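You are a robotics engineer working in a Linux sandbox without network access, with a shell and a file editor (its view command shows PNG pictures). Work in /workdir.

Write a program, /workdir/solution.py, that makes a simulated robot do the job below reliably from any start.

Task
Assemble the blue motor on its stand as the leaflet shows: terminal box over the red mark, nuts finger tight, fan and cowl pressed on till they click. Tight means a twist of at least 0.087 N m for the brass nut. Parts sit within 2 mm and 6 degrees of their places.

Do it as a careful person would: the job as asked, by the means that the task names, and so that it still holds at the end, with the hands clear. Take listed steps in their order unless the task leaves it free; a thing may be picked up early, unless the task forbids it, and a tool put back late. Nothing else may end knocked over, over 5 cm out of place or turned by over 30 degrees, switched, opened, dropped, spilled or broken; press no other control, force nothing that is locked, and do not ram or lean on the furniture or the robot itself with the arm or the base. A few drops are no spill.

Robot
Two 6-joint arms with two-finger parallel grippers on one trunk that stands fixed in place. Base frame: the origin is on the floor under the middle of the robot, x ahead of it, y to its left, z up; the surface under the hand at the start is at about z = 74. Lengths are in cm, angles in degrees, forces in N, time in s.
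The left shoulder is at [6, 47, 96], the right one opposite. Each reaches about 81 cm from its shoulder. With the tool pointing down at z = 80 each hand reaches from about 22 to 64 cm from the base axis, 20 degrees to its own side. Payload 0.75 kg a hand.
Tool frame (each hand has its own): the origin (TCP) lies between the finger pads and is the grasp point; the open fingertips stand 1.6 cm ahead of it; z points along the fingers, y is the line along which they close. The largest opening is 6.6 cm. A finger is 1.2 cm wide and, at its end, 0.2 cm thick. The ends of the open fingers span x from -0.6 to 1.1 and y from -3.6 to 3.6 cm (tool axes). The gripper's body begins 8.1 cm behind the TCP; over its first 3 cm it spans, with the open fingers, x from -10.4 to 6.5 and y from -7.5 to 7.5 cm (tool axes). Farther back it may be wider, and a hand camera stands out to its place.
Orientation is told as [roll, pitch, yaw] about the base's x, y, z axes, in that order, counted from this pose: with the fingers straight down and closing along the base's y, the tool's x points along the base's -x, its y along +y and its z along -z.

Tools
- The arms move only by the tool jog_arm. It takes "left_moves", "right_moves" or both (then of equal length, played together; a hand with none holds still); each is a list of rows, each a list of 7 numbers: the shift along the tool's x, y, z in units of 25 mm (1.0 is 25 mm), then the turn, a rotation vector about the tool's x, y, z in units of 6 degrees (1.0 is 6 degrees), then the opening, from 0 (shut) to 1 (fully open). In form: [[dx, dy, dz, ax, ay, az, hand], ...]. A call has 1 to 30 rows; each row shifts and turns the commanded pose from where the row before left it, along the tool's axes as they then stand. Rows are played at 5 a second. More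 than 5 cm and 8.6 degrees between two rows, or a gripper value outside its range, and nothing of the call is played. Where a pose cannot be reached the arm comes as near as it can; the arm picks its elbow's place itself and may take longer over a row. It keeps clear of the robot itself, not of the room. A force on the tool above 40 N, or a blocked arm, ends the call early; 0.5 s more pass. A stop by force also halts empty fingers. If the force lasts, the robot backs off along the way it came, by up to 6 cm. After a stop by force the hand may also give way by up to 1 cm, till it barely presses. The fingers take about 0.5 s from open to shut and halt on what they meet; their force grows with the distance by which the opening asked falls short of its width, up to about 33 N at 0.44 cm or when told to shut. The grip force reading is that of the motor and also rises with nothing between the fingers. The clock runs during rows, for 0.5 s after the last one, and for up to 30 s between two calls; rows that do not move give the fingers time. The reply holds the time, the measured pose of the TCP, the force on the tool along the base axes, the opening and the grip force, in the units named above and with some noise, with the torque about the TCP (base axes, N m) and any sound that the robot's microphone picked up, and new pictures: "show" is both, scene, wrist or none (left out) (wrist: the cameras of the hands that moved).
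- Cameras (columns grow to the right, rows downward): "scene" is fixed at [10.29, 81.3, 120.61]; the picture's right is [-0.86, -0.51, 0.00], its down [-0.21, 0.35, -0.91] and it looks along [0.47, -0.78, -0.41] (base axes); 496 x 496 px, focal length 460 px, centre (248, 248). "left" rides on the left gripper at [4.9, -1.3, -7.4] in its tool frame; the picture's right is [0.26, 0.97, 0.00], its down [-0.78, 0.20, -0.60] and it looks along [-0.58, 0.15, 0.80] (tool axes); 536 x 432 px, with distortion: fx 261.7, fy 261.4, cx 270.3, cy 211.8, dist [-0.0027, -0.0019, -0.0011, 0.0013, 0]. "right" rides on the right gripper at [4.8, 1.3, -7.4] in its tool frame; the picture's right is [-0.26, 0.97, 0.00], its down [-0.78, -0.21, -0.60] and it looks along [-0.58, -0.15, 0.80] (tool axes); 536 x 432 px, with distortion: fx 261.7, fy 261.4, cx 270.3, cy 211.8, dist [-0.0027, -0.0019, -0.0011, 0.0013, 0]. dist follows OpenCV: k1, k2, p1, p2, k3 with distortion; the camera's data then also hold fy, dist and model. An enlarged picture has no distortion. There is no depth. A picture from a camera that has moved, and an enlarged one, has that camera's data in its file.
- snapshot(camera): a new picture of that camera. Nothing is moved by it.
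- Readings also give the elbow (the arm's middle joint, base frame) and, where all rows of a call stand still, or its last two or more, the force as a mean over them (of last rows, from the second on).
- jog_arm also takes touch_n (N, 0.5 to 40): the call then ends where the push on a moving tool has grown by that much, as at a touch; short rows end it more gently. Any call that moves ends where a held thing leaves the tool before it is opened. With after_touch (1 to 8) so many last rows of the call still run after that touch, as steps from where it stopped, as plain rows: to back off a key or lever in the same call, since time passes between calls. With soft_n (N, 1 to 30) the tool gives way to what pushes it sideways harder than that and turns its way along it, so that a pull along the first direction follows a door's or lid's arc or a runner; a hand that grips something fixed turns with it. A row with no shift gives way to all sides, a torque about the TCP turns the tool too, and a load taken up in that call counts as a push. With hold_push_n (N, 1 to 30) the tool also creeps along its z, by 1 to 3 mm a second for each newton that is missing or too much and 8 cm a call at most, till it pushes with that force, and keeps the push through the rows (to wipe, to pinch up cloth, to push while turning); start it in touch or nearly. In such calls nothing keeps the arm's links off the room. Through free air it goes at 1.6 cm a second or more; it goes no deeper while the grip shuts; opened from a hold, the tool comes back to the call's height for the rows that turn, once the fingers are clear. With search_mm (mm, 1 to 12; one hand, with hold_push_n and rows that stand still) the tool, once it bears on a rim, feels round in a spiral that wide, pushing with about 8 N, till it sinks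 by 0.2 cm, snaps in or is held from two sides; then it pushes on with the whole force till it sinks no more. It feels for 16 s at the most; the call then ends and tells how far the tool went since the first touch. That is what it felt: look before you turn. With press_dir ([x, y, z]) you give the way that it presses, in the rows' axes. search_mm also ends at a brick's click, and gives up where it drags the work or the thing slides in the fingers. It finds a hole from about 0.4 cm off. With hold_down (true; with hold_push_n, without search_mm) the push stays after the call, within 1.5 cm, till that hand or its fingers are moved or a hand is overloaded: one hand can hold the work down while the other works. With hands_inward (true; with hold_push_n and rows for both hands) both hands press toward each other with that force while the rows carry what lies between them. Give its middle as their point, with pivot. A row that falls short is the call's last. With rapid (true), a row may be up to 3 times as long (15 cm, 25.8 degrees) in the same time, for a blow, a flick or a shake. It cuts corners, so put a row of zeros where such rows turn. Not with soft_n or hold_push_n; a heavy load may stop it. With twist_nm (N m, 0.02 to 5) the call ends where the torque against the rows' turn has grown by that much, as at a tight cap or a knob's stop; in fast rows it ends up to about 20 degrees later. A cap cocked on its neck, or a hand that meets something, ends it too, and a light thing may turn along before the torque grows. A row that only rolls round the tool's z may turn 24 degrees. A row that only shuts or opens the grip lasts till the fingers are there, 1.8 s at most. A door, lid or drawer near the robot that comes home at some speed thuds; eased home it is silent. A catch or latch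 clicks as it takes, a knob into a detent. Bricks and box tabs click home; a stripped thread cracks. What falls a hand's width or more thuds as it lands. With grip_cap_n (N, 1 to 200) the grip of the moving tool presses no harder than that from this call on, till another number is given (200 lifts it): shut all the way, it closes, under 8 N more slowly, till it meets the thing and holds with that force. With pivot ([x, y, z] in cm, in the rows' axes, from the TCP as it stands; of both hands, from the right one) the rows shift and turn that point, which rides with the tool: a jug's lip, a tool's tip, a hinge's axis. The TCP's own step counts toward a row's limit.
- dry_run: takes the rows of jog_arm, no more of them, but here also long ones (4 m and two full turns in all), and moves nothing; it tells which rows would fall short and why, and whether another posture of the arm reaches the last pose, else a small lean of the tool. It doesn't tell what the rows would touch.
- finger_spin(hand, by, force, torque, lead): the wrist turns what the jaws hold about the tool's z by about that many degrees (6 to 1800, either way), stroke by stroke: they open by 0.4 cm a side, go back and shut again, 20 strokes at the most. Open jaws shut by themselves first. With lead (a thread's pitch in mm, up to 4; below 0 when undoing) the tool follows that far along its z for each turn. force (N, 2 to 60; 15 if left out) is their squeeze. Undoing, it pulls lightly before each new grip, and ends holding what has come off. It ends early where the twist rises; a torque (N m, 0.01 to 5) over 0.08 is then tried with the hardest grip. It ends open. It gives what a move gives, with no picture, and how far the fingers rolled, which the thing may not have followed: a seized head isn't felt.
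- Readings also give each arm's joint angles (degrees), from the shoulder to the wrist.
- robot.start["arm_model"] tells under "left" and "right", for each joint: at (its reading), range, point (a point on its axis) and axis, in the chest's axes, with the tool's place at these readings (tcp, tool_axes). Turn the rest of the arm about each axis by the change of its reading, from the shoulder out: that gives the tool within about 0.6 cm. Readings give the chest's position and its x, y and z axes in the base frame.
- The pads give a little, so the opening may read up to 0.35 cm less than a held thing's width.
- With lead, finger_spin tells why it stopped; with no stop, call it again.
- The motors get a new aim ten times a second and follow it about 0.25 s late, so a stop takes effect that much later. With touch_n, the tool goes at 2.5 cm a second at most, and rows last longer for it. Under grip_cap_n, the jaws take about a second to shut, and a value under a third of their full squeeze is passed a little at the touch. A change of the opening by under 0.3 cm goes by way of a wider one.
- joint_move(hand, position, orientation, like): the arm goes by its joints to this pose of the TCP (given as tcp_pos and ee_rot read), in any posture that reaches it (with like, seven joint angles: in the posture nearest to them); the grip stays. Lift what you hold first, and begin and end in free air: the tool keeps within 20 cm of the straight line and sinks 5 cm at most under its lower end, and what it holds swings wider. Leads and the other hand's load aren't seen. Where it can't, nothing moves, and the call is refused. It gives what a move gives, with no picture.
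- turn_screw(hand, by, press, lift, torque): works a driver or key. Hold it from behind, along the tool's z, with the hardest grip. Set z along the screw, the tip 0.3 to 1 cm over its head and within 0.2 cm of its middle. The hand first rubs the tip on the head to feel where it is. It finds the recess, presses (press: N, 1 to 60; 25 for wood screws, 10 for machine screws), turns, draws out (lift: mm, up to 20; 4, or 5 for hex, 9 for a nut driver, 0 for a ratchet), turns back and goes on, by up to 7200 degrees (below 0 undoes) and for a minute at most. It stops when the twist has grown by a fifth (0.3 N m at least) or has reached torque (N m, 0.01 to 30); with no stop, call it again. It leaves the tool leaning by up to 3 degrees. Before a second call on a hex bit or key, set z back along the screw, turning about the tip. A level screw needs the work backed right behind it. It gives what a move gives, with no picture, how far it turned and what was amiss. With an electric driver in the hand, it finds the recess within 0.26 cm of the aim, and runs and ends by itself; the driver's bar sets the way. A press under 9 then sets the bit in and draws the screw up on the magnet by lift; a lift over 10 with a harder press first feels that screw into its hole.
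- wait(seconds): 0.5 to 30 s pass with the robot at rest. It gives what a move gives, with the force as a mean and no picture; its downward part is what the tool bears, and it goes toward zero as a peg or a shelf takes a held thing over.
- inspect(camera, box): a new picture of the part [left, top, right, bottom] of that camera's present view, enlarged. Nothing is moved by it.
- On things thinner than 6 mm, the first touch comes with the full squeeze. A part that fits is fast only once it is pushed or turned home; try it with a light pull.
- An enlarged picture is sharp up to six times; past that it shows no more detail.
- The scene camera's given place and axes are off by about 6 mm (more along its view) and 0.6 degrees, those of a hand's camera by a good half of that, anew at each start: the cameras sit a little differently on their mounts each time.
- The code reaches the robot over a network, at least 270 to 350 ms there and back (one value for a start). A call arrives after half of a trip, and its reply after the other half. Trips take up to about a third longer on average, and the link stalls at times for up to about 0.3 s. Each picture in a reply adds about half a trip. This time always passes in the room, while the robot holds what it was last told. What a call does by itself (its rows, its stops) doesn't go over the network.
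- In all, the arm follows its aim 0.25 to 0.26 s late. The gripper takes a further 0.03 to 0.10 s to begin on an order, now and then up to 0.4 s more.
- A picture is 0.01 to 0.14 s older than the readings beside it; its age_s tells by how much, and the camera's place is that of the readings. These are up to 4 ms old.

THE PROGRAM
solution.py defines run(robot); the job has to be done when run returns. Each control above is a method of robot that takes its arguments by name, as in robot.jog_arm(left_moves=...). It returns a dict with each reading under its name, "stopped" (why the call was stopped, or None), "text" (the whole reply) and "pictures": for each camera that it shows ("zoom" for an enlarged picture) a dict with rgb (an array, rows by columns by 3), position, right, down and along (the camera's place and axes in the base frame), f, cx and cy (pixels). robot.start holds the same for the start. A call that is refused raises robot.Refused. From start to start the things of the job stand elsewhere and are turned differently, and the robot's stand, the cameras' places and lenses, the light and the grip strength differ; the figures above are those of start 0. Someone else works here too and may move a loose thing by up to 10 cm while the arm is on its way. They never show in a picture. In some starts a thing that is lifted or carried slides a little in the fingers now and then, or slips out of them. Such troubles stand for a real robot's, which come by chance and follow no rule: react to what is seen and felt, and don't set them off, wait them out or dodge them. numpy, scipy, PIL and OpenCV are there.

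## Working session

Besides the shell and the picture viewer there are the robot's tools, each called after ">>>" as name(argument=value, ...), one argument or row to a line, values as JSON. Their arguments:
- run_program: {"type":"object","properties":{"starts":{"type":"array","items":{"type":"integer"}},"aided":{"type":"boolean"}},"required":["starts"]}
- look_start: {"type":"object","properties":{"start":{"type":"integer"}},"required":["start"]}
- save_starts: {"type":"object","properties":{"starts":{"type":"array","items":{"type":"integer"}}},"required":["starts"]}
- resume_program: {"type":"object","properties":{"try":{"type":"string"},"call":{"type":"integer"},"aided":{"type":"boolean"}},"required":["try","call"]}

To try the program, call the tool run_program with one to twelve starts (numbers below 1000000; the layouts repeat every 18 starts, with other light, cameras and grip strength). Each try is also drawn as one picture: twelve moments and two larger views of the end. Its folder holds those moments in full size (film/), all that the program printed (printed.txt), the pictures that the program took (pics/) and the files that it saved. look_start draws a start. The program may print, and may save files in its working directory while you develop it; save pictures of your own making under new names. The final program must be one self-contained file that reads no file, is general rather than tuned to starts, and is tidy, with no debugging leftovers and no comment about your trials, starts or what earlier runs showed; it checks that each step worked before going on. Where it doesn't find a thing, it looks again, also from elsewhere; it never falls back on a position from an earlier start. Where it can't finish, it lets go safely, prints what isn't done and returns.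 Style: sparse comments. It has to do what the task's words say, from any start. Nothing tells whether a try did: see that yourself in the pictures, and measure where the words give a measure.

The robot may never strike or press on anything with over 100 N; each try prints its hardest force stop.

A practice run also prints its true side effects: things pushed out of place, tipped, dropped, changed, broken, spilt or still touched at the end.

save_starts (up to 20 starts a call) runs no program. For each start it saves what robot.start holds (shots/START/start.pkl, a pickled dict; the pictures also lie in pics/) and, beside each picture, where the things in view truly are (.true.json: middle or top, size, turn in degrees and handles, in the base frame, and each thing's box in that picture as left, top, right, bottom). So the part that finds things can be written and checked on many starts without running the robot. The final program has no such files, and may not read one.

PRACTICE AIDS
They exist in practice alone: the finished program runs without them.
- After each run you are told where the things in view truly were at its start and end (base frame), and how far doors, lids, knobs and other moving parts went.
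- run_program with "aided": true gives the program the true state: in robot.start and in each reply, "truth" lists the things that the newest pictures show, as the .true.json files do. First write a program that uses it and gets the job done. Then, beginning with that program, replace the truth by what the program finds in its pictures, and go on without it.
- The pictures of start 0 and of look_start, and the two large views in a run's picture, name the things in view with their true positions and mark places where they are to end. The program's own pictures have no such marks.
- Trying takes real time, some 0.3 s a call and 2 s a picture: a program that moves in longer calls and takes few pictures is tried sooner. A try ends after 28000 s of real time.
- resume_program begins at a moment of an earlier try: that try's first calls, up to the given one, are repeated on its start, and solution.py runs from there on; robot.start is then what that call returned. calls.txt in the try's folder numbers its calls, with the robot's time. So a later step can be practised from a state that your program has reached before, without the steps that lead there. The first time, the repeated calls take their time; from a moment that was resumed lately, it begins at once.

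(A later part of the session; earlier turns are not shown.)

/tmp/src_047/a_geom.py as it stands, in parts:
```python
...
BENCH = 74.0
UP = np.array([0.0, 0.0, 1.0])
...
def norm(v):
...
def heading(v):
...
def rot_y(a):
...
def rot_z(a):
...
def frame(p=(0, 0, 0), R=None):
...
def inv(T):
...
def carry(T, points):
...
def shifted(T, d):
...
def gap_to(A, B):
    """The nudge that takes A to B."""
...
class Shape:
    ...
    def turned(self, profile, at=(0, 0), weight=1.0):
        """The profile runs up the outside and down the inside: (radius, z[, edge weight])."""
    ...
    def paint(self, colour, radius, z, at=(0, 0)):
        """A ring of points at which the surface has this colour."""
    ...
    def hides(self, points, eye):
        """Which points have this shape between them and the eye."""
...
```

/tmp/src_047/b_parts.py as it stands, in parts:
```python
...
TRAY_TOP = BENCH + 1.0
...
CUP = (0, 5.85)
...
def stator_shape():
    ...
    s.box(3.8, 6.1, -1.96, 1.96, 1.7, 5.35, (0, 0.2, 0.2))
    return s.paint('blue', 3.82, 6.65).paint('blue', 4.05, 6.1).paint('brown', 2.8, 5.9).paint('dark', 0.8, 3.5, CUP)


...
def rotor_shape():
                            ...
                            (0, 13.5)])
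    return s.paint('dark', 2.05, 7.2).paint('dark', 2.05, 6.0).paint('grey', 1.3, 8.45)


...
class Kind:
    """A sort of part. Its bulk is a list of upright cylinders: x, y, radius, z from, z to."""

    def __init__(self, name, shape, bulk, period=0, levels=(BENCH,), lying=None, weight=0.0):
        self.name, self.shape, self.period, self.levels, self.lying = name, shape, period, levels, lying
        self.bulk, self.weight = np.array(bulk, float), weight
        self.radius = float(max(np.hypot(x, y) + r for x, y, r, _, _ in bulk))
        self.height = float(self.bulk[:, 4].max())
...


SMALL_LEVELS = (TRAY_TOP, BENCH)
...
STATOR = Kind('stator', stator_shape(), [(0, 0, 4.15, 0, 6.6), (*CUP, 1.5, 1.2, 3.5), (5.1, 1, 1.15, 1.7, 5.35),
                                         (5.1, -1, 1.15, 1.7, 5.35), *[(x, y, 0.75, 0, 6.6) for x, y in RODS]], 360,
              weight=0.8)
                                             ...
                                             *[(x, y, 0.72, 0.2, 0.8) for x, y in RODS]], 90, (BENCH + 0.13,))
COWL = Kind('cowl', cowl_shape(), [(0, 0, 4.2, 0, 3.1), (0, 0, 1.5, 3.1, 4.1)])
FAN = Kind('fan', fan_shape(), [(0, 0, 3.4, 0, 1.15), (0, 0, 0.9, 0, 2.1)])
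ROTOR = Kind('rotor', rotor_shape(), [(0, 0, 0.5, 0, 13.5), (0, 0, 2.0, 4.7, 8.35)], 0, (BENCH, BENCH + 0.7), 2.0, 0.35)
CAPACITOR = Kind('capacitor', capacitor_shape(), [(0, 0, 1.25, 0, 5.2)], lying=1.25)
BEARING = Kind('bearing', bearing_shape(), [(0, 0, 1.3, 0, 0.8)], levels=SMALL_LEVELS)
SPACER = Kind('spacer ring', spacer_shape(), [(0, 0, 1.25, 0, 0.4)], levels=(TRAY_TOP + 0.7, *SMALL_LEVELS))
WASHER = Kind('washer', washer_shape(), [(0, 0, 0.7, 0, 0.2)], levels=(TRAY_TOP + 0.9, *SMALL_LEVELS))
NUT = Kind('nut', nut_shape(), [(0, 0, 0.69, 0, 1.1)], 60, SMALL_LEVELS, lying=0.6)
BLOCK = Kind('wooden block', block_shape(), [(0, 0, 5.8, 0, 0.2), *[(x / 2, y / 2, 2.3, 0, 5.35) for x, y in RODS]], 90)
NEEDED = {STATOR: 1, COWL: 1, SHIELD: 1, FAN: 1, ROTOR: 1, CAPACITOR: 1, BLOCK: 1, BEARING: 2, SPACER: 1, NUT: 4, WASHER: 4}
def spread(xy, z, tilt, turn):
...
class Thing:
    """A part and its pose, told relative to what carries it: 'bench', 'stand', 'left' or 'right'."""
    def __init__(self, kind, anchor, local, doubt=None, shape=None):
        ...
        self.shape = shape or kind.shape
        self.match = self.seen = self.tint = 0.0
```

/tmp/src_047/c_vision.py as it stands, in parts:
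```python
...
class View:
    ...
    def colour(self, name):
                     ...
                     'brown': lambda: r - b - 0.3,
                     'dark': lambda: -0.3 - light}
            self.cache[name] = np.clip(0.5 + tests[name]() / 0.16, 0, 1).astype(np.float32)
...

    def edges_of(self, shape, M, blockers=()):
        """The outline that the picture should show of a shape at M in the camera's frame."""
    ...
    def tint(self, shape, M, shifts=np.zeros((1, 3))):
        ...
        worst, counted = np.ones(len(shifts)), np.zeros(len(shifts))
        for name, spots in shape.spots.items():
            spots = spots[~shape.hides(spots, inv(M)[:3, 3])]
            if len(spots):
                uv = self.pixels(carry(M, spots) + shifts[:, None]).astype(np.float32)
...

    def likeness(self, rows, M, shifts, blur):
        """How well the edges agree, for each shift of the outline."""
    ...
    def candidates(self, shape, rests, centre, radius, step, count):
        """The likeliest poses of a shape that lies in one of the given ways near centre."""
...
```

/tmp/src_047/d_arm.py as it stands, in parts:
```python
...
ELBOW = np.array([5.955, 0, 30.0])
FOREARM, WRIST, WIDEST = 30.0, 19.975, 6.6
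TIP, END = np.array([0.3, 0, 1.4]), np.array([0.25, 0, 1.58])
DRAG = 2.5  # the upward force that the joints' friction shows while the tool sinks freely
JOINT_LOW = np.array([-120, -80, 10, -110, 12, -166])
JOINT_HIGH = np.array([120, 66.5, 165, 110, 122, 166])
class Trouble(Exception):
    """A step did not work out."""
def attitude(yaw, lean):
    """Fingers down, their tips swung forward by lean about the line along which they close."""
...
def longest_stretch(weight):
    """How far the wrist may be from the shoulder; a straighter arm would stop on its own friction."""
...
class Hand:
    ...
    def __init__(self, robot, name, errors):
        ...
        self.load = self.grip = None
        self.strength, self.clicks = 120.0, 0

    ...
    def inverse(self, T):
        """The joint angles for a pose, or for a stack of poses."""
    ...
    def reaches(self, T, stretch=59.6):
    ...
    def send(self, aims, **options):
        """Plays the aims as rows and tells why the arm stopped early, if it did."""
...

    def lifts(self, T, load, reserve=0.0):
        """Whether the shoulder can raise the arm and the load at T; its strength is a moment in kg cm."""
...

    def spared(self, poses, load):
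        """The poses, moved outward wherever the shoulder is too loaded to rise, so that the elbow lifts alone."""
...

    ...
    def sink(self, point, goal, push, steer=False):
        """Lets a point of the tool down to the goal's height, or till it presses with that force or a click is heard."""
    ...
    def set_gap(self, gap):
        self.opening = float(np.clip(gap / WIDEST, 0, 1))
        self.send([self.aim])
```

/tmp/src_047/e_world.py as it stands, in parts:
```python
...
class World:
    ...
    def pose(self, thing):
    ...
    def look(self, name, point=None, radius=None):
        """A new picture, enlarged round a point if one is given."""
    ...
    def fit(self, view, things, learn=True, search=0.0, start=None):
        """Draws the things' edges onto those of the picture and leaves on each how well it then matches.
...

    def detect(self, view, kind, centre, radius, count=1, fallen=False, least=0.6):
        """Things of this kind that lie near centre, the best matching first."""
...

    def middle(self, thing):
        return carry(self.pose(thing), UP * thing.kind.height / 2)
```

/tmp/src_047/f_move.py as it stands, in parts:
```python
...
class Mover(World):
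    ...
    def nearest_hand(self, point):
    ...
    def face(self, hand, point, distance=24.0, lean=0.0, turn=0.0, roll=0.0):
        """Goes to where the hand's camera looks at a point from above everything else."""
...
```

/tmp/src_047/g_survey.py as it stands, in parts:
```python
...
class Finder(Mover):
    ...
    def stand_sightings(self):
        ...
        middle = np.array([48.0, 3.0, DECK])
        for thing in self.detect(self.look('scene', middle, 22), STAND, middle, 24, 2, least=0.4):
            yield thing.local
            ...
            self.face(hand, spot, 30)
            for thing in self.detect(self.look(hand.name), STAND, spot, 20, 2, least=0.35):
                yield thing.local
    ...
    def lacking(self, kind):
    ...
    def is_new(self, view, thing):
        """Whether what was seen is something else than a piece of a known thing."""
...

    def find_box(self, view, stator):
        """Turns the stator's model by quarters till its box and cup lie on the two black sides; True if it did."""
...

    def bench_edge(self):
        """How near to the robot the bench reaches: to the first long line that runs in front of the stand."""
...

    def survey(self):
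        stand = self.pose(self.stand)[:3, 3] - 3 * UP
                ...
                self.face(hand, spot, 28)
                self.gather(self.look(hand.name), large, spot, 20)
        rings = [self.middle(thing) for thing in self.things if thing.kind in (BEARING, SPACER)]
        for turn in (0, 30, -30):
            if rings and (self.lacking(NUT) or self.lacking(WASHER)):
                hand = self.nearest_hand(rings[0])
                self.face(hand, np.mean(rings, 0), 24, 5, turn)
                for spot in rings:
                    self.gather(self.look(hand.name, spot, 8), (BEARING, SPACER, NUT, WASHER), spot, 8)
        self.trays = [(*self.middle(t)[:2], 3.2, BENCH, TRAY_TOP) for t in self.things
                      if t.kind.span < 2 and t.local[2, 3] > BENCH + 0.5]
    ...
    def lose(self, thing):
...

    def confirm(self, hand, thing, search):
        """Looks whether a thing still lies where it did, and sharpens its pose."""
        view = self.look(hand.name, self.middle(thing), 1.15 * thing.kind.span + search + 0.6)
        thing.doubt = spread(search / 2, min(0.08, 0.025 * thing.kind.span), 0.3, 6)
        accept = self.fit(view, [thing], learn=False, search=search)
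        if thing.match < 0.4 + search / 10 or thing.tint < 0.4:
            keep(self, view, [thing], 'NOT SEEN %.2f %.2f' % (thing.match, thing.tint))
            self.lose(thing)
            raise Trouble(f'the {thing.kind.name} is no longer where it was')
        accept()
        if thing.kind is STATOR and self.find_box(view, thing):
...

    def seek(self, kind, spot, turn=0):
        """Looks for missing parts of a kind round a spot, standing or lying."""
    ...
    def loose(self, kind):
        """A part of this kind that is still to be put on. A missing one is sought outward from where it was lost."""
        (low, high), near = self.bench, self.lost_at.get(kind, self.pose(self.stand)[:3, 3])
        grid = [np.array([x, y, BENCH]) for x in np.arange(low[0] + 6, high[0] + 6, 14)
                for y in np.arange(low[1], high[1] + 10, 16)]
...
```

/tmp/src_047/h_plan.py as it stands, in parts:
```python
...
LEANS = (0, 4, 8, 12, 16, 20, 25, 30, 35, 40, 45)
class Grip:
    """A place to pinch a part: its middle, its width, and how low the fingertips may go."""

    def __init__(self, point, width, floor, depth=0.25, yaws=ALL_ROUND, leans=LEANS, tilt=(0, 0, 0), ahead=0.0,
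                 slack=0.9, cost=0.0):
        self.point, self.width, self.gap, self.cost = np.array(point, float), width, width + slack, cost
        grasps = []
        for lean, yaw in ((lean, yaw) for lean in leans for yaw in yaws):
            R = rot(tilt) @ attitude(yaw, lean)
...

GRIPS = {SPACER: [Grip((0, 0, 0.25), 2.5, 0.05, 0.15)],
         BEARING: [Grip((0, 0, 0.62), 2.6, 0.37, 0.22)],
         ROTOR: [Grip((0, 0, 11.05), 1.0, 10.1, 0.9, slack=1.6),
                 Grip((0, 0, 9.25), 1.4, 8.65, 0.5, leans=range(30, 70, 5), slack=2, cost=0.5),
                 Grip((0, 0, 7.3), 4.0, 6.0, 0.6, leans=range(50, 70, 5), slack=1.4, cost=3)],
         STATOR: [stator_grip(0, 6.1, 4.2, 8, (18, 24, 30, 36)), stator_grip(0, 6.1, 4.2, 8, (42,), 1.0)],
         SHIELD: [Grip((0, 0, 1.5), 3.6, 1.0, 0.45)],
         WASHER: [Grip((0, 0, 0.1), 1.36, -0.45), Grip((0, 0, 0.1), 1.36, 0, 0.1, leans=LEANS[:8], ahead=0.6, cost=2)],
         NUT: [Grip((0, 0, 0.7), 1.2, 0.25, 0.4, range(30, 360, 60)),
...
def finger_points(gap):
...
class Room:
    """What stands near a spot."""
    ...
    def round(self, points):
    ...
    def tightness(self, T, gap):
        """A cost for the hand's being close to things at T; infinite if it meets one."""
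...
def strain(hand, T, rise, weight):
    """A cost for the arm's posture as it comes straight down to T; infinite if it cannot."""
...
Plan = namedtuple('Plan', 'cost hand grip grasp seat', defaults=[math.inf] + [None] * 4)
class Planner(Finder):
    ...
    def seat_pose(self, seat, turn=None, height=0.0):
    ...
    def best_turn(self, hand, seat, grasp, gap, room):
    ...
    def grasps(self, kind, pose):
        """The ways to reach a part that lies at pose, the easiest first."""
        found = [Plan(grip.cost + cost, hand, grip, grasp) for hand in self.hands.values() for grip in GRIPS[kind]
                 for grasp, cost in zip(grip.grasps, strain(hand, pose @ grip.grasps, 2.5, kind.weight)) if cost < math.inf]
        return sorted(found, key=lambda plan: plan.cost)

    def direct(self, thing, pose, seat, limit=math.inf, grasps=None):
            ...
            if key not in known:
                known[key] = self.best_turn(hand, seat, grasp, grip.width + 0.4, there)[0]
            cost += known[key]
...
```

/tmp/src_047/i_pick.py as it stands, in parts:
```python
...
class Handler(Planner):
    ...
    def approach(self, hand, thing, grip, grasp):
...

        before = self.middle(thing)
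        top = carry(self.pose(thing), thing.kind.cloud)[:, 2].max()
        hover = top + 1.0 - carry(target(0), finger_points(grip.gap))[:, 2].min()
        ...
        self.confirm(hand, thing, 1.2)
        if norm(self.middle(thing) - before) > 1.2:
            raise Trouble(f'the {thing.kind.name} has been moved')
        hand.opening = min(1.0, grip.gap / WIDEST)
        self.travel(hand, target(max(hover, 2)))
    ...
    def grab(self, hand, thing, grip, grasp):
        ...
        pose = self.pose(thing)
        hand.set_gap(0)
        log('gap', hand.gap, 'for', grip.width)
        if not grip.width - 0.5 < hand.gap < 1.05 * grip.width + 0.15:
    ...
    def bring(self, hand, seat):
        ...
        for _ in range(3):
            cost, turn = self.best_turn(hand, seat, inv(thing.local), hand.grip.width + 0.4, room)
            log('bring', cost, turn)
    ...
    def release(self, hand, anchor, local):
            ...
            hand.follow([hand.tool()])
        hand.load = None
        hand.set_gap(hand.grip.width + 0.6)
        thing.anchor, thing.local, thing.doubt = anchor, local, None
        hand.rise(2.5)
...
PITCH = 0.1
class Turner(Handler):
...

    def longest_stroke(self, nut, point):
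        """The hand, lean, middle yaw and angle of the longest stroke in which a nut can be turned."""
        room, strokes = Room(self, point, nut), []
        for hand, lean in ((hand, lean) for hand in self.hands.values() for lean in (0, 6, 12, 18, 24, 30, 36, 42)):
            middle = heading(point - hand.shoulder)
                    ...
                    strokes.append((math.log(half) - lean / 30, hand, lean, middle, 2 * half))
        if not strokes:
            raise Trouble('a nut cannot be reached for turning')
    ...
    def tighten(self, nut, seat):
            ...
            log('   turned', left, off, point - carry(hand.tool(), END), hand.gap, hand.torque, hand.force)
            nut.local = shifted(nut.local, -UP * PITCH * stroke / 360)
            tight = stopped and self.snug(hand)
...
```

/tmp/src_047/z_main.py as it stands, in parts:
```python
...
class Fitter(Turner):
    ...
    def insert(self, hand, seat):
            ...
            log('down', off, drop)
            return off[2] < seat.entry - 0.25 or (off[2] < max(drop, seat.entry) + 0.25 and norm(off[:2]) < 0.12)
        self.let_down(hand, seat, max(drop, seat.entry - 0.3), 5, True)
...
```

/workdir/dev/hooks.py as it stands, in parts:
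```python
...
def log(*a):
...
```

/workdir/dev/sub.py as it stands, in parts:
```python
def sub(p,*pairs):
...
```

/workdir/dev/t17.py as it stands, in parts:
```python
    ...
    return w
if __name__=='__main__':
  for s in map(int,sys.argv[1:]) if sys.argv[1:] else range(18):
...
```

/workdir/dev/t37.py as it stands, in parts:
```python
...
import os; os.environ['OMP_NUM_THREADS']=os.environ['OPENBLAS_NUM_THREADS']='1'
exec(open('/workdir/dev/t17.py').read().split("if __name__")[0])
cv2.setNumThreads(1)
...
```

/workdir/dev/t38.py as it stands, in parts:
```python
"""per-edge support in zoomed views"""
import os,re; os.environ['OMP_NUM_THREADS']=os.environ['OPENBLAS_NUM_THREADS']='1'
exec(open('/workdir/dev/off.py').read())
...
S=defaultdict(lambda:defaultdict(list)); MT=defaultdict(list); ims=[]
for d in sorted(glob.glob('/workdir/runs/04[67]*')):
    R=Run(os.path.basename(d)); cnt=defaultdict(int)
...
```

View /tmp/a.png

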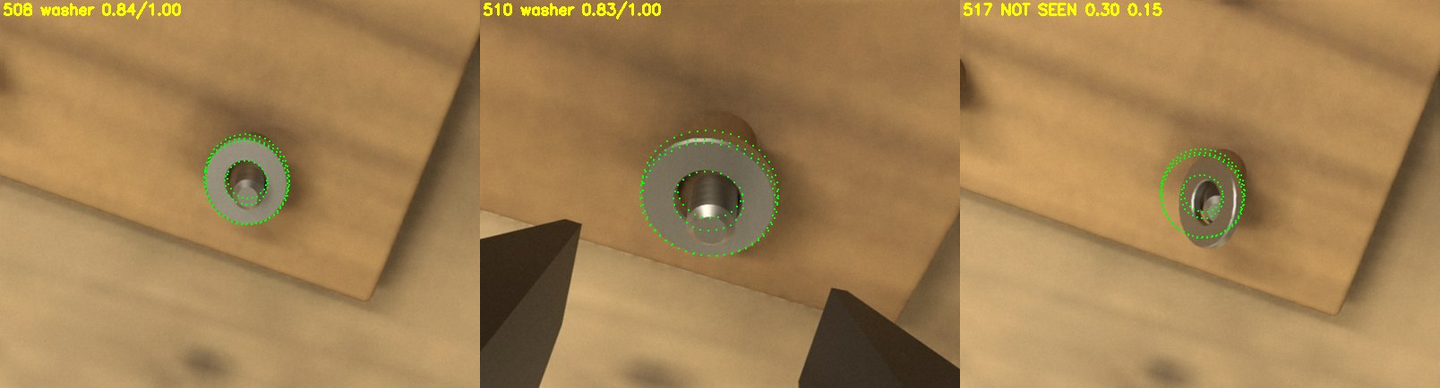

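```bash
cd /workdir && cat dev/sub.py && cat > /tmp/e1.py <<'E'
exec(open('/workdir/dev/sub.py').read())
sub('b_parts.py', ".paint('brown', 2.8, 5.9).paint('dark', 0.8, 3.5, CUP)", ".paint('brown', 2.8, 5.9)",
    "return s.paint('dark', 2.05, 7.2).paint('dark', 2.05, 6.0).paint('grey', 1.3, 8.45)", "return s.paint('dim', 2.05, 7.2).paint('dim', 2.05, 6.0).paint('pale', 1.3, 8.45)",
    "        self.match = self.seen = self.tint = 0.0\n", "        self.match = self.seen = self.tint = 0.0\n        self.sight = UP\n")
sub('c_vision.py', "'dark': lambda: -0.3 - light}", "'dim': lambda: -0.1 - light,\n                     'dark': lambda: -0.3 - light}",
"""        for name, spots in shape.spots.items():
            spots = spots[~shape.hides(spots, inv(M)[:3, 3])]
""", """        eye = inv(M)[:3, 3]
        for name, spots in shape.spots.items():
            spots = spots[~(shape.hides(spots, eye) | shape.hides(spots, eye - 0.45 * norm(eye) * UP))]
""")
cut('e_world.py', "    def detect(", "    def middle(", '''    def find_box(self, view, stator, margin=0.0):
        """Turns the stator's model by quarters till its box and cup lie on their edges; True if it was turned."""
        scores = [margin, 0, 0, 0]
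        for k in range(4):
            M = inv(view.pose) @ self.pose(stator) @ frame(R=rot_z(90 * k))
            rows = view.edges_of(stator.shape, M)[0]
            rows = rows[np.abs(rows[:, :2]).max(1) > 4.5]
            rows[:, 9] = 1
            if len(rows):
                blur = max(1, 0.07 * view.f / M[2, 3])
                scores[k] += view.likeness(rows, M, np.zeros((1, 3)), blur)[0] * len(rows) / (len(rows) + 10)
        log('box', np.array(scores))
        stator.local = stator.local @ frame(R=rot_z(90 * np.argmax(scores)))
        return np.argmax(scores) > 0

    def detect(self, view, kind, centre, radius, count, least, fallen=False):
        """Things that look like this kind and lie near centre, the best matching first."""
        period = 90 if kind is STATOR else kind.period
        turns = np.arange(0, period, 25 / kind.radius ** 0.7 if kind is not NUT else 15) if period else [0]
        rests = [frame(UP * z, rot_z(a)) for z in kind.levels[:1] for a in turns]
        if fallen and kind.lying:
            lying = frame(-rot_y(90)[:, 2] * kind.height / 2, rot_y(90))
            rests += [frame(UP * (kind.levels[0] + kind.lying), rot_z(a)) @ lying
                      for a in np.arange(0, 360, 20 / kind.span ** 0.5)]
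        step = float(np.clip(0.16 * kind.span ** 0.6, 0.15, 0.4))
        found = []
        for T in view.candidates(kind.shape, rests, np.asarray(centre), radius, step, 2 * count + 3):
            thing = Thing(kind, 'bench', T, spread(0.5, 0.12 if len(kind.levels) == 1 else 0.4, 0.3, 8))
            self.fit(view, [thing], learn=False)()
            thing.sight = view.pose[:3, 3] - self.middle(thing)
            if thing.match > least and thing.tint > 0.45 and thing.seen > 0.5:
                found.append(thing)
        best = []
        for thing in sorted(found, key=lambda t: -t.match):
            if all(norm(self.middle(thing) - self.middle(other)) > 1.3 * kind.radius for other in best):
                best.append(thing)
        return best[:count]

''')
sub('e_world.py', "[frame(UP * z, rot_z(a)) for z in kind.levels[:1] for a in turns]", "[frame(UP * kind.levels[0], rot_z(a)) for a in turns]")
sub('g_survey.py', "24, 2, least=0.4)", "24, 2, 0.4)", "20, 2, least=0.35)", "20, 2, 0.35)")
cut('g_survey.py', "    def find_box(", "    def bench_edge(", '''    def examine(self, camera, thing, search, least):
        """Looks closely at a thing and sharpens its pose, trying each height at which it may lie. False if it is not there."""
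        kind, T, best = thing.kind, thing.local, (-1, None)
        view = self.look(camera, self.middle(thing), 1.15 * kind.span + search + 0.6)
        for level in kind.levels:
            rise = level + (kind.lying if abs(T[2, 2]) < 0.5 else 0) - T[2, 3]
            guess = shifted(T, thing.sight * rise / thing.sight[2])
            twin = Thing(kind, 'bench', guess, spread(search / 2, min(0.08, 0.025 * kind.span), 0.3, 6))
            self.fit(view, [twin], learn=False, search=search)()
            score = twin.match - 0.3 * min(norm((twin.local - guess)[:2, 3]), 0.6) + 0.08 * (level == kind.levels[0])
            if twin.match > least and twin.tint > 0.45 and twin.seen > 0.3 and score > best[0]:
                best = (score, twin)
        if best[1]:
            thing.local, thing.match = best[1].local, best[1].match
            thing.sight = view.pose[:3, 3] - self.middle(thing)
            if kind is STATOR:
                self.find_box(view, thing, 0.1 * (thing in self.things))
        keep(self, view, [thing], 'NOT SEEN %.2f %.2f' % (twin.match, twin.tint)) if not best[1] else None
        return best[1] is not None

    def gather(self, view, kinds, centre, radius, fallen=False):
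        """Adds the missing things that a picture shows; each has to pass a closer look."""
        for kind in filter(self.lacking, kinds):
            rough, least = (0.42, 0.58) if kind.span > 3 else (0.52, 0.68) if kind.span > 1 else (0.62, 0.74)
            for thing in self.detect(view, kind, centre, radius, NEEDED[kind] + 1 + (kind.span < 1), rough, fallen):
                if self.lacking(kind) and self.is_new(view, thing) and self.examine(view.name, thing, 0.6, least):
                    log('FOUND', kind.name, thing.local[:3, 3], thing.match)
                    self.things.append(thing)

''')
cut('g_survey.py', "        rings = [self.middle(thing)", "        self.trays = [", '''        for turn in (0, 30, -30):
            self.survey_board(turn)
        for rotor in self.things:
            if rotor.kind is ROTOR and rotor.local[2, 2] > 0.5 and rotor.local[2, 3] > BENCH + 0.4 and self.lacking(BLOCK):
                self.things.append(Thing(BLOCK, 'bench', frame([*rotor.local[:2, 3], BENCH])))
''')
sub('g_survey.py', "    def survey(self):", '''    def survey_board(self, turn):
        """Looks for small parts round those that are known, and round each new one in turn."""
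        small, looked = [kind for kind in NEEDED if kind.span < 2], []
        known = [self.middle(thing) for thing in self.things if thing.kind in small]
        if known and any(map(self.lacking, small)):
            hand = self.nearest_hand(known[0])
            self.face(hand, np.mean(known, 0), 24, 5, turn)
            for thing in self.things:
                spot = self.middle(thing)
                if thing.kind in small and any(map(self.lacking, small)) and all(norm(spot - old) > 4 for old in looked):
                    looked.append(spot)
                    self.gather(self.look(hand.name, spot, 8), small, spot, 8)

    def survey(self):''',
"self.gather(self.look(hand.name), large, spot, 20)", "self.gather(self.look(hand.name), large, spot, 20, y > 0)")
cut('g_survey.py', "    def confirm(", "    def seek(", '''    def confirm(self, hand, thing, search):
        """Makes sure that a thing still lies as it did."""
        before, middle = thing.local, self.middle(thing)
        if not self.examine(hand.name, thing, search, 0.4 + search / 10):
            self.lose(thing)
            raise Trouble(f'the {thing.kind.name} is no longer where it was')
        if norm(self.middle(thing) - middle) > 1.2 or norm(gap_to(before, thing.local)[3:]) > 45:
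            raise Trouble(f'the {thing.kind.name} has been moved')

''')
sub('i_pick.py', """        before = self.middle(thing)
        top =""", "        top =", """        if norm(self.middle(thing) - before) > 1.2:
            raise Trouble(f'the {thing.kind.name} has been moved')
""", "")
E
python /tmp/e1.py && cat > dev/t39.py <<'E'
"""rough detections in the wide survey views: true and false"""
import os; os.environ['OMP_NUM_THREADS']=os.environ['OPENBLAS_NUM_THREADS']='1'
exec(open('/workdir/dev/t17.py').read().split("if __name__")[0])
cv2.setNumThreads(1)
from multiprocessing import Pool
from collections import defaultdict
def job(name):
    R=Run(name); s=int(name.split('start')[1]); true=world(s%18); out=[]; tm=defaultdict(float); known=[]
    for n in [n for n,v in R.V.items() if 32<n<50 and v['pic']['f']<270]:
        w=R.world(n); v=R.view(w,n); w.things=known; spot=v.pose[:3,3]+v.pose[:3,:3]@[0,-7,27]
        for kind in [k for k in NEEDED if k.span>1 and w.lacking(k)]:
            t0=time.time()
            for t in w.detect(v,kind,spot,20,NEEDED[kind]+1,.42 if kind.span>3 else .52,v.name=='left'):
                if not w.lacking(kind) or not w.is_new(v,t): continue
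                d=min([norm(w.middle(t)-true.middle(u)) for u in true.things if u.kind is kind] or [0 if t.match>.6 else 9])
                if d<1.5: known.append(t)
                else: out.append('%d:%s %.2f'%(n,kind.name[:3],t.match))
            tm[kind.name[:3]]+=time.time()-t0
    return '%d lacking %s FP %s time %s'%(s,[k.name for k in NEEDED if k.span>1 and w.lacking(k)],out,{k:round(x) for k,x in tm.items() if x>2})
names=[os.path.basename(d) for d in sorted(glob.glob('/workdir/runs/04[67]*'))]
with Pool(2) as p:
    for r in p.imap(job,names): print(r.replace("'",''),flush=True)
E
time python dev/t39.py
```

```text
def sub(p,*pairs):
    p='/workdir/src/'+p; s=open(p).read()
    for a,b in zip(pairs[::2],pairs[1::2]):
        assert a in s,(p,a); s=s.replace(a,b)
    open(p,'w').write(s)
def cut(p,a,b,new):
    p='/workdir/src/'+p; s=open(p).read(); i=s.index(a); j=s.index(b,i+1) if b else len(s)
    open(p,'w').write(s[:i]+new+s[j:])
2 lacking [] FP [] time {end: 5, rot: 4, woo: 3}
5 lacking [] FP [] time {sta: 2, rot: 3, woo: 3}
7 lacking [] FP [35:fan 0.45, 40:fan 0.44] time {rot: 3, cap: 4, woo: 2}
18 lacking [] FP [] time {rot: 9, cap: 3, woo: 3}
19 lacking [] FP [] time {sta: 3, rot: 7, cap: 3, woo: 2}
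20 lacking [] FP [] time {end: 4, rot: 3, woo: 3}
21 lacking [] FP [35:fan 0.44, 40:cap 0.56, 40:cap 0.52] time {sta: 2, rot: 4, cap: 3, woo: 3}
24 lacking [] FP [40:fan 0.56, 42:cap 0.54, 44:cap 0.53] time {sta: 4, rot: 5, cap: 7, woo: 4}
26 lacking [] FP [40:fan 0.45, 40:cap 0.56] time {cap: 3, woo: 2}
27 lacking [] FP [33:cap 0.56, 35:fan 0.43, 35:cap 0.66] time {cap: 3, woo: 2}
28 lacking [] FP [] time {rot: 3, cap: 3, woo: 2}
31 lacking [] FP [40:cap 0.52] time {rot: 6, cap: 2, woo: 2}
34 lacking [] FP [35:cap 0.63, 40:fan 0.44, 40:cap 0.55, 40:woo 0.60, 40:woo 0.44, 42:woo 0.42] time {rot: 7, cap: 3, woo: 3}
real	1m47.822s
user	3m18.483s
sys	0m0.497s
```

```bash
cd /workdir && grep -h "fit.* \(capaci\|fan\|cowl\) [0-9./]* d" runs/04[45]*/log.txt | cut -c1-40 | tr '\n' ';' && cat > /tmp/e2.py <<'E'
exec(open('/workdir/dev/sub.py').read())
cut('d_arm.py', "    def lifts(", "    def spared(", '''    def moment(self, T, weight, centre=0 * UP):
        """What the shoulder bears at T, in kg cm, with a weight at that point of the tool."""
        wrist, tool, load = (np.linalg.norm((T @ frame(point))[..., :2, 3] - self.shoulder[:2], axis=-1)
                             for point in (-WRIST * UP, 0 * UP, centre))
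        elbow = norm(ELBOW) * np.sin(np.radians(self.inverse(T)[..., 1] + 11))
        return 0.8 * elbow + 1.01 * wrist + 0.36 * tool + weight * load

    def lifts(self, T, load, reserve=0.0):
        return self.moment(T, load.kind.weight, carry(load.local, UP * load.kind.height / 2)) < STRENGTH - reserve

''')
sub('d_arm.py', "self.strength, self.clicks = 120.0, 0", "self.clicks = 0",
    "JOINT_LOW =", "STRENGTH = 120.0  # the moment, in kg cm, that a shoulder raises with ease\nJOINT_LOW =",
"""        self.send([self.aim])
""", """        self.send([self.aim])

    def shut(self, force=200):
        self.opening = 0.0
        self.send([self.aim], grip_cap_n=force)
""")
sub('h_plan.py', """        found = [Plan(grip.cost + cost, hand, grip, grasp) for hand in self.hands.values() for grip in GRIPS[kind]
                 for grasp, cost in zip(grip.grasps, strain(hand, pose @ grip.grasps, 2.5, kind.weight)) if cost < math.inf]
""", """        found = []
        for hand, grip in ((hand, grip) for hand in self.hands.values() for grip in GRIPS[kind]):
            tools = pose @ grip.grasps
            costs = grip.cost + strain(hand, tools, 2.5, kind.weight)
            costs += (np.maximum(hand.moment(tools, kind.weight) - STRENGTH, 0) / 2) ** 2
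            found += [Plan(cost, hand, grip, grasp) for grasp, cost in zip(grip.grasps, costs) if cost < math.inf]
""",
"""                 slack=0.9, cost=0.0):
        self.point, self.width, self.gap, self.cost = np.array(point, float), width, width + slack, cost
""", """                 slack=0.9, cost=0.0, force=200):
        self.point, self.width, self.gap, self.cost, self.force = np.array(point, float), width, width + slack, cost, force
""",
"Grip((0, 0, 0.25), 2.5, 0.05, 0.15)", "Grip((0, 0, 0.25), 2.5, 0.05, 0.15, slack=1.5)",
"Grip((0, 0, 0.62), 2.6, 0.37, 0.22)", "Grip((0, 0, 0.62), 2.6, 0.37, 0.22, slack=1.4)",
"""[Grip((0, 0, 0.1), 1.36, -0.45), Grip((0, 0, 0.1), 1.36, 0, 0.1, leans=LEANS[:8], ahead=0.6, cost=2)],""",
"""[Grip((0, 0, 0.1), 1.36, -0.45, force=7),
                  Grip((0, 0, 0.1), 1.36, 0, 0.1, leans=LEANS[:8], ahead=0.6, cost=2, force=7)],""",
"self.best_turn(hand, seat, grasp, grip.width + 0.4, there)[0]", "self.best_turn(hand, seat, grasp, grip.loose, there)[0]",
"        grasps = []\n        for lean", "        self.loose = self.gap - (0 if 1.3 < slack < 1.55 else slack - 0.6)\n        grasps = []\n        for lean")
sub('h_plan.py', "        self.loose = self.gap - (0 if 1.3 < slack < 1.55 else slack - 0.6)\n", "",
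"""                 slack=0.9, cost=0.0, force=200):
        self.point, self.width, self.gap, self.cost, self.force = np.array(point, float), width, width + slack, cost, force
""", """                 slack=0.9, loose=0.6, cost=0.0, force=200):
        self.point, self.cost, self.force = np.array(point, float), cost, force
        self.width, self.gap, self.loose = width, width + slack, width + loose
""", "0.15, slack=1.5)", "0.15, loose=1.5)", "0.22, slack=1.4)", "0.22, loose=1.4)",
"grasp, grip.loose, there)", "grasp, grip.loose - 0.2, there)",
'"""A place to pinch a part: its middle, its width, and how low the fingertips may go."""',
'"""A place to pinch a part: its middle, its width, how low the fingertips may go, and how far they open round it."""')
sub('i_pick.py', """        hand.set_gap(0)
        log('gap'""", """        hand.shut(grip.force)
        log('gap'""", "            hand.set_gap(0)\n", "            hand.shut()\n",
"hand.set_gap(hand.grip.width + 0.6)", "hand.set_gap(hand.grip.loose)",
"hand.grip.width + 0.4, room)", "hand.grip.loose - 0.2, room)",
"thing.anchor, thing.local, thing.doubt = anchor, local, None", "thing.anchor, thing.local, thing.doubt, thing.sight = anchor, local, None, UP")
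sub('z_main.py', "norm(off[:2]) < 0.12)", "norm(off[:2]) < 0.16)",
"""                hand.load = None
                hand.set_gap(hand.gap + 0.8)""", """                if hand.load:
                    hand.sink(END, np.r_[hand.tool()[:2, 3], BENCH], 4)
                hand.load = None
                hand.set_gap(hand.gap + 1.5)""")
cut('g_survey.py', "        (low, high), near =", "        grid = [", """        low, high = self.bench
        usual = np.mean(self.trays, 0)[[0, 1, 3]] if self.trays and kind.span < 2 else self.pose(self.stand)[:3, 3]
        near = self.lost_at.get(kind, usual)
""")
E
python /tmp/e2.py && time python dev/t21.py
```

```text
582   fit left fan 0.94/1.00 d [ 0.13  0;584   fit left fan 0.93/0.91 d [ 0.05 -0;590   fit left fan 0.88/0.71 d [-0.02  0;631   fit right cowl 0.88/1.00 d [ 0.09 ;633   fit right cowl 0.85/0.86 d [ 0.01 ;639   fit right cowl 0.80/0.70 d [-0.08 ;642   fit right cowl 0.83/0.70 d [0.   0;645   fit right cowl 0.82/0.71 d [ 0.   ;655   fit right cowl 0.82/0.71 d [ 0.02 ;659   fit right cowl 0.83/0.73 d [-0.04 ;618   fit right cowl 0.88/1.00 d [ 0.1  ;620   fit right cowl 0.85/0.86 d [ 0.01 ;635   fit right cowl 0.80/0.70 d [-0.13 ;638   fit right cowl 0.82/0.70 d [ 0.01 ;641   fit right cowl 0.82/0.71 d [-0.   ;651   fit right cowl 0.82/0.70 d [-0.   ;656   fit right cowl 0.29/0.85 d [-0.09 ;662   fit left cowl 0.88/1.00 d [ 0.3   ;664   fit left cowl 0.85/0.89 d [-0.02 -;676   fit left cowl 0.86/0.74 d [ 0.01 -;710   fit left capaci 0.99/1.00 d [-0.15;712   fit left capaci 0.98/1.00 d [-0.05;726   fit left capaci 0.91/0.75 d [ 0.06;0 spa:L25 bea:L25 rot:L60 sta:R42(45,-6)R3(43,1)L31 bea:L25 end:R8(45,-4)L25 was:L25 was:L30 was:L12 was:L40 nut:L25~L30/60 nut:L30~L36/60 nut:L12~L24/120 nut:L40XXXX fan:L30 cow:R0(42,-9)L30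 cap:L0(39,6)R45 16s
1 spa:L0 bea:L0 rot:L55 sta:R25 bea:L0 end:R0(27,-4)L0 was:L0 was:L0 was:L0 was:L16 nut:L0~L0/300 nut:L0~L0/300 nut:L0~L0/300 nut:L16~L30/120 fan:L4 cow:R0(27,-4)L4 cap:R16 5s
2 spa:L0 bea:L0 rot:L20 sta:endR8(32,-21)R24(34,4)L20 bea:L0 end:R0(32,1)L0 was:L0 was:L0 was:L0 was:L12 nut:L0~L0/300 nut:L0~L0/300 nut:L0~L0/300 nut:L12~L18/120 fan:L0 cow:R0(32,1)L0 cap:R0(34,0)L8 15s
3 spa:L16 bea:L25 rot:L25 sta:R25 bea:L20 end:R8 was:L20 was:L16 was:L4 was:R35 nut:L20~R0/300 nut:L20~L42/120 nut:L4~L6/120 nut:L35~R12/120 fan:L0(31,3)R8 cow:R12 cap:R8 3s
4 spa:L0 bea:L0 rot:L0 sta:R3(32,-21)R43 bea:L0 end:L0 was:L0 was:L0 was:L0 was:L0 nut:L0~L0/300 nut:L0~L0/300 nut:L0~L0/300 nut:L0~L0/300 fan:L0 cow:R0(27,6)L0 cap:L0 10s
5 spa:L8 bea:L8 rot:L35 sta:R31(35,7)L20 bea:L12 end:R0(35,0)L12 was:L12 was:L12 was:L0 was:L25 nut:L12~L18/120 nut:L12~L24/120 nut:L0~L0/300 nut:L25~L30/60 fan:L12 cow:R0(35,0)L12 cap:R25 10s
6 spa:L0 bea:L0 rot:L0 sta:endL12(32,22)R2(34,5)L20 bea:L0 end:L0 was:L0 was:L0 was:L0 was:L8 nut:L0~L0/300 nut:L0~L0/300 nut:L0~L0/300 nut:L12~L18/120 fan:L0 cow:R0(35,0)L0 cap:L8 9s
7 spa:L4 bea:L4 rot:L25 sta:R43 bea:L8 end:L12 was:L4 was:L8 was:L0 was:L20 nut:L4~L12/120 nut:L8~L12/120 nut:L0~L0/300 nut:L20~L24/60 fan:L8 cow:R0(33,1)L8 cap:R25 4s
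8 spa:L0 bea:L0 rot:L30 sta:R5(52,-20)R31 bea:L0 end:R0(28,-4)L0 was:L0 was:L0 was:L0 was:L12 nut:L0~L0/300 nut:L0~L0/300 nut:L0~L0/300 nut:L12~L18/120 fan:L0 cow:R0(28,-4)L0 cap:L0(30,-3)R12 6s
9 spa:L4 bea:L4 rot:R30 sta:R20 bea:L8 end:L8 was:L8 was:L8 was:L0 - nut:L8~R6/120 nut:L8~L12/120 nut:L0~L0/300 nut:L20~R36/120 fan:L8 cow:R0(31,-6)L12 cap:R8 2s
10 spa:L25 bea:L25 rot:R40 sta:R20 bea:R20 end:R0 was:L30 was:L25 was:L12 was:R25 nut:L30~R0/300 nut:L25~R18/120 nut:L12~R0/300 nut:L40~R0/300 fan:L0(32,3)R0 cow:R0 cap:R8 3s
11 spa:L0 bea:L0 rot:L4 sta:endR0(33,-20)R42(34,4)L20 bea:L4 end:R0(33,0)L4 was:L0 was:L4 was:L0 was:L16 nut:L0~L0/300 nut:L4~L6/120 nut:L0~L0/300 nut:L16~L36/120 fan:L4 cow:R0(33,0)L4 cap:R35 8s
12 spa:L0 bea:L0 rot:L20 sta:R3(59,-22)R37 bea:L8 end:R0(32,1)L8 was:L4 was:L8 was:L0 was:L20 nut:L4~L6/120 nut:L8~L12/120 nut:L0~L0/300 nut:L20~L24/60 fan:L8 cow:R0(32,0)L8 cap:R25 14s
13 spa:L0 bea:L0 rot:L30 sta:endR0(36,-13)R20(38,6)L20 bea:L4 end:R0(36,-3)L4 was:L0 was:L4 was:L0 was:L16 nut:L0~L0/300 nut:L4~L6/120 nut:L0~L0/300 nut:L16~L36/120 fan:L4 cow:R0(36,-3)L4 cap:R50 14s
14 spa:L25 bea:R30 rot:L25 sta:R5(51,-27)R20 bea:R8 end:R0 was:L25 was:L20 was:L8 was:R20 nut:L25~R0/300 nut:L20~R30/120 nut:L8~R0/300 nut:L35~R0/300 fan:L0(29,0)R4 cow:R4 cap:R25 5s
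15 spa:L0 bea:L0 rot:L8 sta:R2(58,-19)R43 bea:L4 end:L16 was:L4 was:L4 was:L0 was:L16 nut:L4~L6/120 nut:L4~L6/120 nut:L0~L0/300 nut:L16~L18/60 fan:L8 cow:R0(32,1)L8 cap:R30 6s
16 spa:L0 bea:L0 rot:L8 sta:R2(57,-12)R37 bea:L4 end:L8 was:L4 was:L4 was:L0 was:L16 nut:L4~L6/120 nut:L4~L6/120 nut:L0~L0/300 nut:L16~L18/60 fan:L8 cow:R0(31,0)L8 cap:R25 3s
17 spa:L0 bea:L0 rot:L0 sta:endL0(32,18)R25(33,5)L20 bea:L0 end:L0 was:L0 was:L0 was:L0 was:L4 nut:L0~L0/300 nut:L0~L0/300 nut:L0~L0/300 nut:L4~L6/120 fan:L0 cow:R0(33,0)L0 cap:L0 8s
real	2m23.760s
user	2m22.042s
sys	0m1.363s
```

```bash
cd /workdir && cat > /tmp/e3.py <<'E'
exec(open('/workdir/dev/sub.py').read())
cut('i_pick.py', "        for hand, lean in ((hand, lean)", "        if not strokes:", '''        for hand, lean in ((hand, lean) for hand in self.hands.values() for lean in range(0, 55, 6)):
            yaws, free = heading(point - hand.shoulder) + np.arange(-156, 157, 4), -4
            poses = np.array([frame(point + UP * lean / 250, attitude(yaw, lean)) for yaw in yaws]) @ frame(-END)
            for yaw, T, reached in zip(yaws, poses, hand.reaches(poses, 59)):
                free = free + 4 if reached and room.tightness(T, 2.2) + room.tightness(T, 1.1) < math.inf else -4
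                stroke = (free - 6) // 60 * 60
                if stroke > 0:
                    strokes.append((math.log(stroke) - lean / 30 + free / 1000, hand, lean, yaw - free / 2, stroke))
''')
sub('b_parts.py', '''    """A sort of part. Its bulk is a list of upright cylinders: x, y, radius, z from, z to."""

    def __init__(self, name, shape, bulk, period=0, levels=(BENCH,), lying=None, weight=0.0):''', '''    """A sort of part. Its bulk is a list of upright cylinders: x, y, radius, z from, z to.

    It may stand at any of its levels, the usual one first, or lie with its axis `lying` above one.
    """

    def __init__(self, name, shape, bulk, period=0, levels=(BENCH,), lying=None, weight=0.0, least_match=0.57):''',
"self.bulk, self.weight = np.array(bulk, float), weight", "self.bulk, self.weight, self.least_match = np.array(bulk, float), weight, least_match",
"(0, 0, 1.5, 3.1, 4.1)])", "(0, 0, 1.5, 3.1, 4.1)], least_match=0.68)",
"(0, 0, 0.9, 0, 2.1)])", "(0, 0, 0.9, 0, 2.1)], least_match=0.68)",
"lying=1.25)", "lying=1.25, least_match=0.76)",
"0, 0.8)], levels=SMALL_LEVELS)", "0, 0.8)], 0, SMALL_LEVELS, least_match=0.66)",
"0, 0.4)], levels=(TRAY_TOP + 0.7, *SMALL_LEVELS))", "0, 0.4)], 0, (TRAY_TOP + 0.7, *SMALL_LEVELS), least_match=0.62)",
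"0, 0.2)], levels=(TRAY_TOP + 0.9, *SMALL_LEVELS))", "0, 0.2)], 0, (TRAY_TOP + 0.9, *SMALL_LEVELS), least_match=0.74)",
"lying=0.6)", "lying=0.6, least_match=0.74)")
sub('g_survey.py', """            rough, least = (0.42, 0.58) if kind.span > 3 else (0.52, 0.68) if kind.span > 1 else (0.62, 0.74)
            for thing in self.detect(view, kind, centre, radius, NEEDED[kind] + 1 + (kind.span < 1), rough, fallen):
                if self.lacking(kind) and self.is_new(view, thing) and self.examine(view.name, thing, 0.6, least):
""", """            count = NEEDED[kind] + 1 + (kind.span < 1)
            for thing in self.detect(view, kind, centre, radius, count, kind.least_match - 0.15, fallen):
                if self.lacking(kind) and self.is_new(view, thing) and self.examine(view.name, thing, 0.6, kind.least_match):
""", "0.4 + search / 10):", "thing.kind.least_match - 0.1):")
E
python /tmp/e3.py && python dev/t21.py 0 5 7 15 | tr ' ' '\n' | grep -E "^nut|^[0-9]+$" | tr '\n' ' '; grep -n "ST *=" dev/t14.py | cut -c1-400
```

```text
0 nut:L25~L30/60 nut:L30~L36/60 nut:L12~L24/120 nut:L40XXXX 5 nut:L12~L18/120 nut:L12~L24/120 nut:L0~L0/300 nut:L25~L30/60 7 nut:L4~L12/120 nut:L8~L12/120 nut:L0~L0/300 nut:L20~L24/60 15 nut:L4~L6/120 nut:L4~L6/120 nut:L0~L0/300 nut:L16~L42/120 2:ST=[(59.5,8.2),(44.7,5.5),(49.5,12.7),(45.8,-2.8),(44.1,13.2),(50.5,6),(49.5,13),(49.8,7.8),(43.8,6.7),(45,2.3),(44.2,-7.4),(50.5,11),(49,7.2),(52.9,14),(44.3,-5.2),(49.5,8.6),(48.8,7.8),(48.9,15.6)]
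```

```bash
cd /workdir && cat > dev/t40.py <<'E'
exec(open('/workdir/dev/t17.py').read().split("if __name__")[0])
w=world(int(sys.argv[1]))
for seat in STEPS[:13]:
    t=next((t for t in w.things if t.kind is seat.kind and t.anchor=='bench'),None)
    if t: t.anchor,t.local='stand',frame(seat.point)
point=w.seat_pose(STEPS[13],0,.55)[:3,3]; room=Room(w,point,None)
for hand in w.hands.values():
  for lean in range(30,80,6):
    yaws=heading(point-hand.shoulder)+np.arange(-60,61,4)
    poses=np.array([frame(point+UP*lean/250,attitude(y,lean)) for y in yaws])@frame(-END)
    if hand.reaches(poses,59.7).any(): print(hand.name[0],lean,' '.join('  .' if not hand.reaches(T,59.7) else '%3d'%(10*min(room.round(carry(T,finger_points(g))) for g in (2.2,1.1))) for T in poses))
E
python dev/t40.py 0
```

```text
l 36   .   .   .   .   .   .   .   .   .   .   .   .   2   2   2   2   2   2   2   .   .   .   .   .   .   .   .   .   .   .   .
l 42   .   .   .   .   .   .   .   .   2   2   2   2   2   2   2   2   2   2   2   2   2   1   1   .   .   .   .   .   .   .   .
l 48   .   .   .   .   .   .   0   0   0   0   0   0   2   2   2   0   0   0   0   0   0  -2  -2   0   2   .   .   .   .   .   .
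l 54   .   .   .   .   .  -2  -2   0  -2  -2  -1   0   2   2   1  -1  -1  -3  -1   0  -2  -3  -2   0   2   2   .   .   .   .   .
l 60   .   .   .   .  -3  -2  -3   0  -2  -3  -3  -1   1   .   .   .   .   .  -1  -1  -3  -3  -3   0   0   0   0   .   .   .   .
l 66   .   .   .   .  -4  -2  -3  -1  -2  -3  -3  -2   .   .   .   .   .   .   .  -1  -3  -3  -3  -2  -2  -2  -1   .   .   .   .
l 72   .   .   .   .  -4  -4  -4  -4  -6  -7   .   .   .   .   .   .   .   .   .   .   .  -4  -4  -4  -4  -4  -4   .   .   .   .
l 78   .   .   .   .   .  -8  -8  -8   .   .   .   .   .   .   .   .   .   .   .   .   .   .   .  -7  -7  -5   .   .   .   .   .
r 60   .   .   .   .   .   .   .   .   .   .   .   2   2   2   2   2   2   2   2   2   .   .   .   .   .   .   .   .   .   .   .
r 66   .   .   .   .   .   .   .   .   .   .   0  -1  -1   .   .   .   .   .   2   2   2   .   .   .   .   .   .   .   .   .   .
r 72   .   .   .   .   .   .   .   .   .   .  -4  -4  -2   .   .   .   .   .   2   2   2   .   .   .   .   .   .   .   .   .   .
```

```bash
cd /workdir && cat > /tmp/e4.py <<'E'
exec(open('/workdir/dev/sub.py').read())
sub('i_pick.py', "for lean in range(0, 55, 6)):", "for lean in range(0, 50, 4)):",
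"hand.reaches(poses, 59)):", "hand.reaches(poses, longest_stretch(0))):",
"""                stroke = (free - 6) // 60 * 60
""", """                # A stroke may fall a little short of the next flats: the closing jaws turn the nut the rest of the way.
                stroke = min((free + 8) // 60 * 60, free - 4)
""", "-UP * PITCH * stroke / 360)", "-UP * PITCH * round(stroke / 60) / 6)")
E
python /tmp/e4.py && python dev/t21.py 0 5 7 15 | tr ' ' '\n' | grep -E "^nut|^[0-9]+$" | tr '\n' ' '; python build.py && rm -rf /tmp/src_048 && cp -r src /tmp/src_048
```

```text
0 nut:L25~L24/60 nut:L30~L32/60 nut:L12~L16/108 nut:L40XXXX 5 nut:L12~L16/120 nut:L12~L16/108 nut:L0~L0/300 nut:L25~L28/60 7 nut:L4~L4/116 nut:L8~L8/120 nut:L0~L0/300 nut:L20~L32/108 15 nut:L4~L4/180 nut:L4~L4/120 nut:L0~L0/300 nut:L16~L28/108 2107 lines
```

```bash
cd /workdir && cat > /tmp/e5.py <<'E'
exec(open('/workdir/dev/sub.py').read())
sub('i_pick.py', "for lean in range(0, 50, 4)):", "for lean in range(0, 49, 3)):",
"hand.reaches(poses, longest_stretch(0))):", "hand.reaches(poses, stretch)):",
"def longest_stroke(self, nut, point):", "def longest_stroke(self, nut, point, stretch=59.0):",
"""        if not strokes:
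            raise Trouble('a nut cannot be reached for turning')
        return max(strokes, key=lambda stroke: stroke[0])[1:]
""", """        if strokes:
            return max(strokes, key=lambda stroke: stroke[0])[1:]
        if stretch < 59.7:
            return self.longest_stroke(nut, point, stretch + 0.4)
        raise Trouble('a nut cannot be reached for turning')
""")
E
python /tmp/e5.py && python dev/t21.py 0 | tr ' ' '\n' | grep -E "^nut|^[0-9]+s?$" | tr '\n' ' '; python build.py && rm -rf /tmp/src_048 && cp -r src /tmp/src_048 && python -m pyflakes solution.py 2>&1 | head -5
```

```text
0 nut:L25~L27/60 nut:L30~L33/60 nut:L12~L18/116 nut:L40~L42/52 12s 2109 lines
python3.13: No module named pyflakes
```

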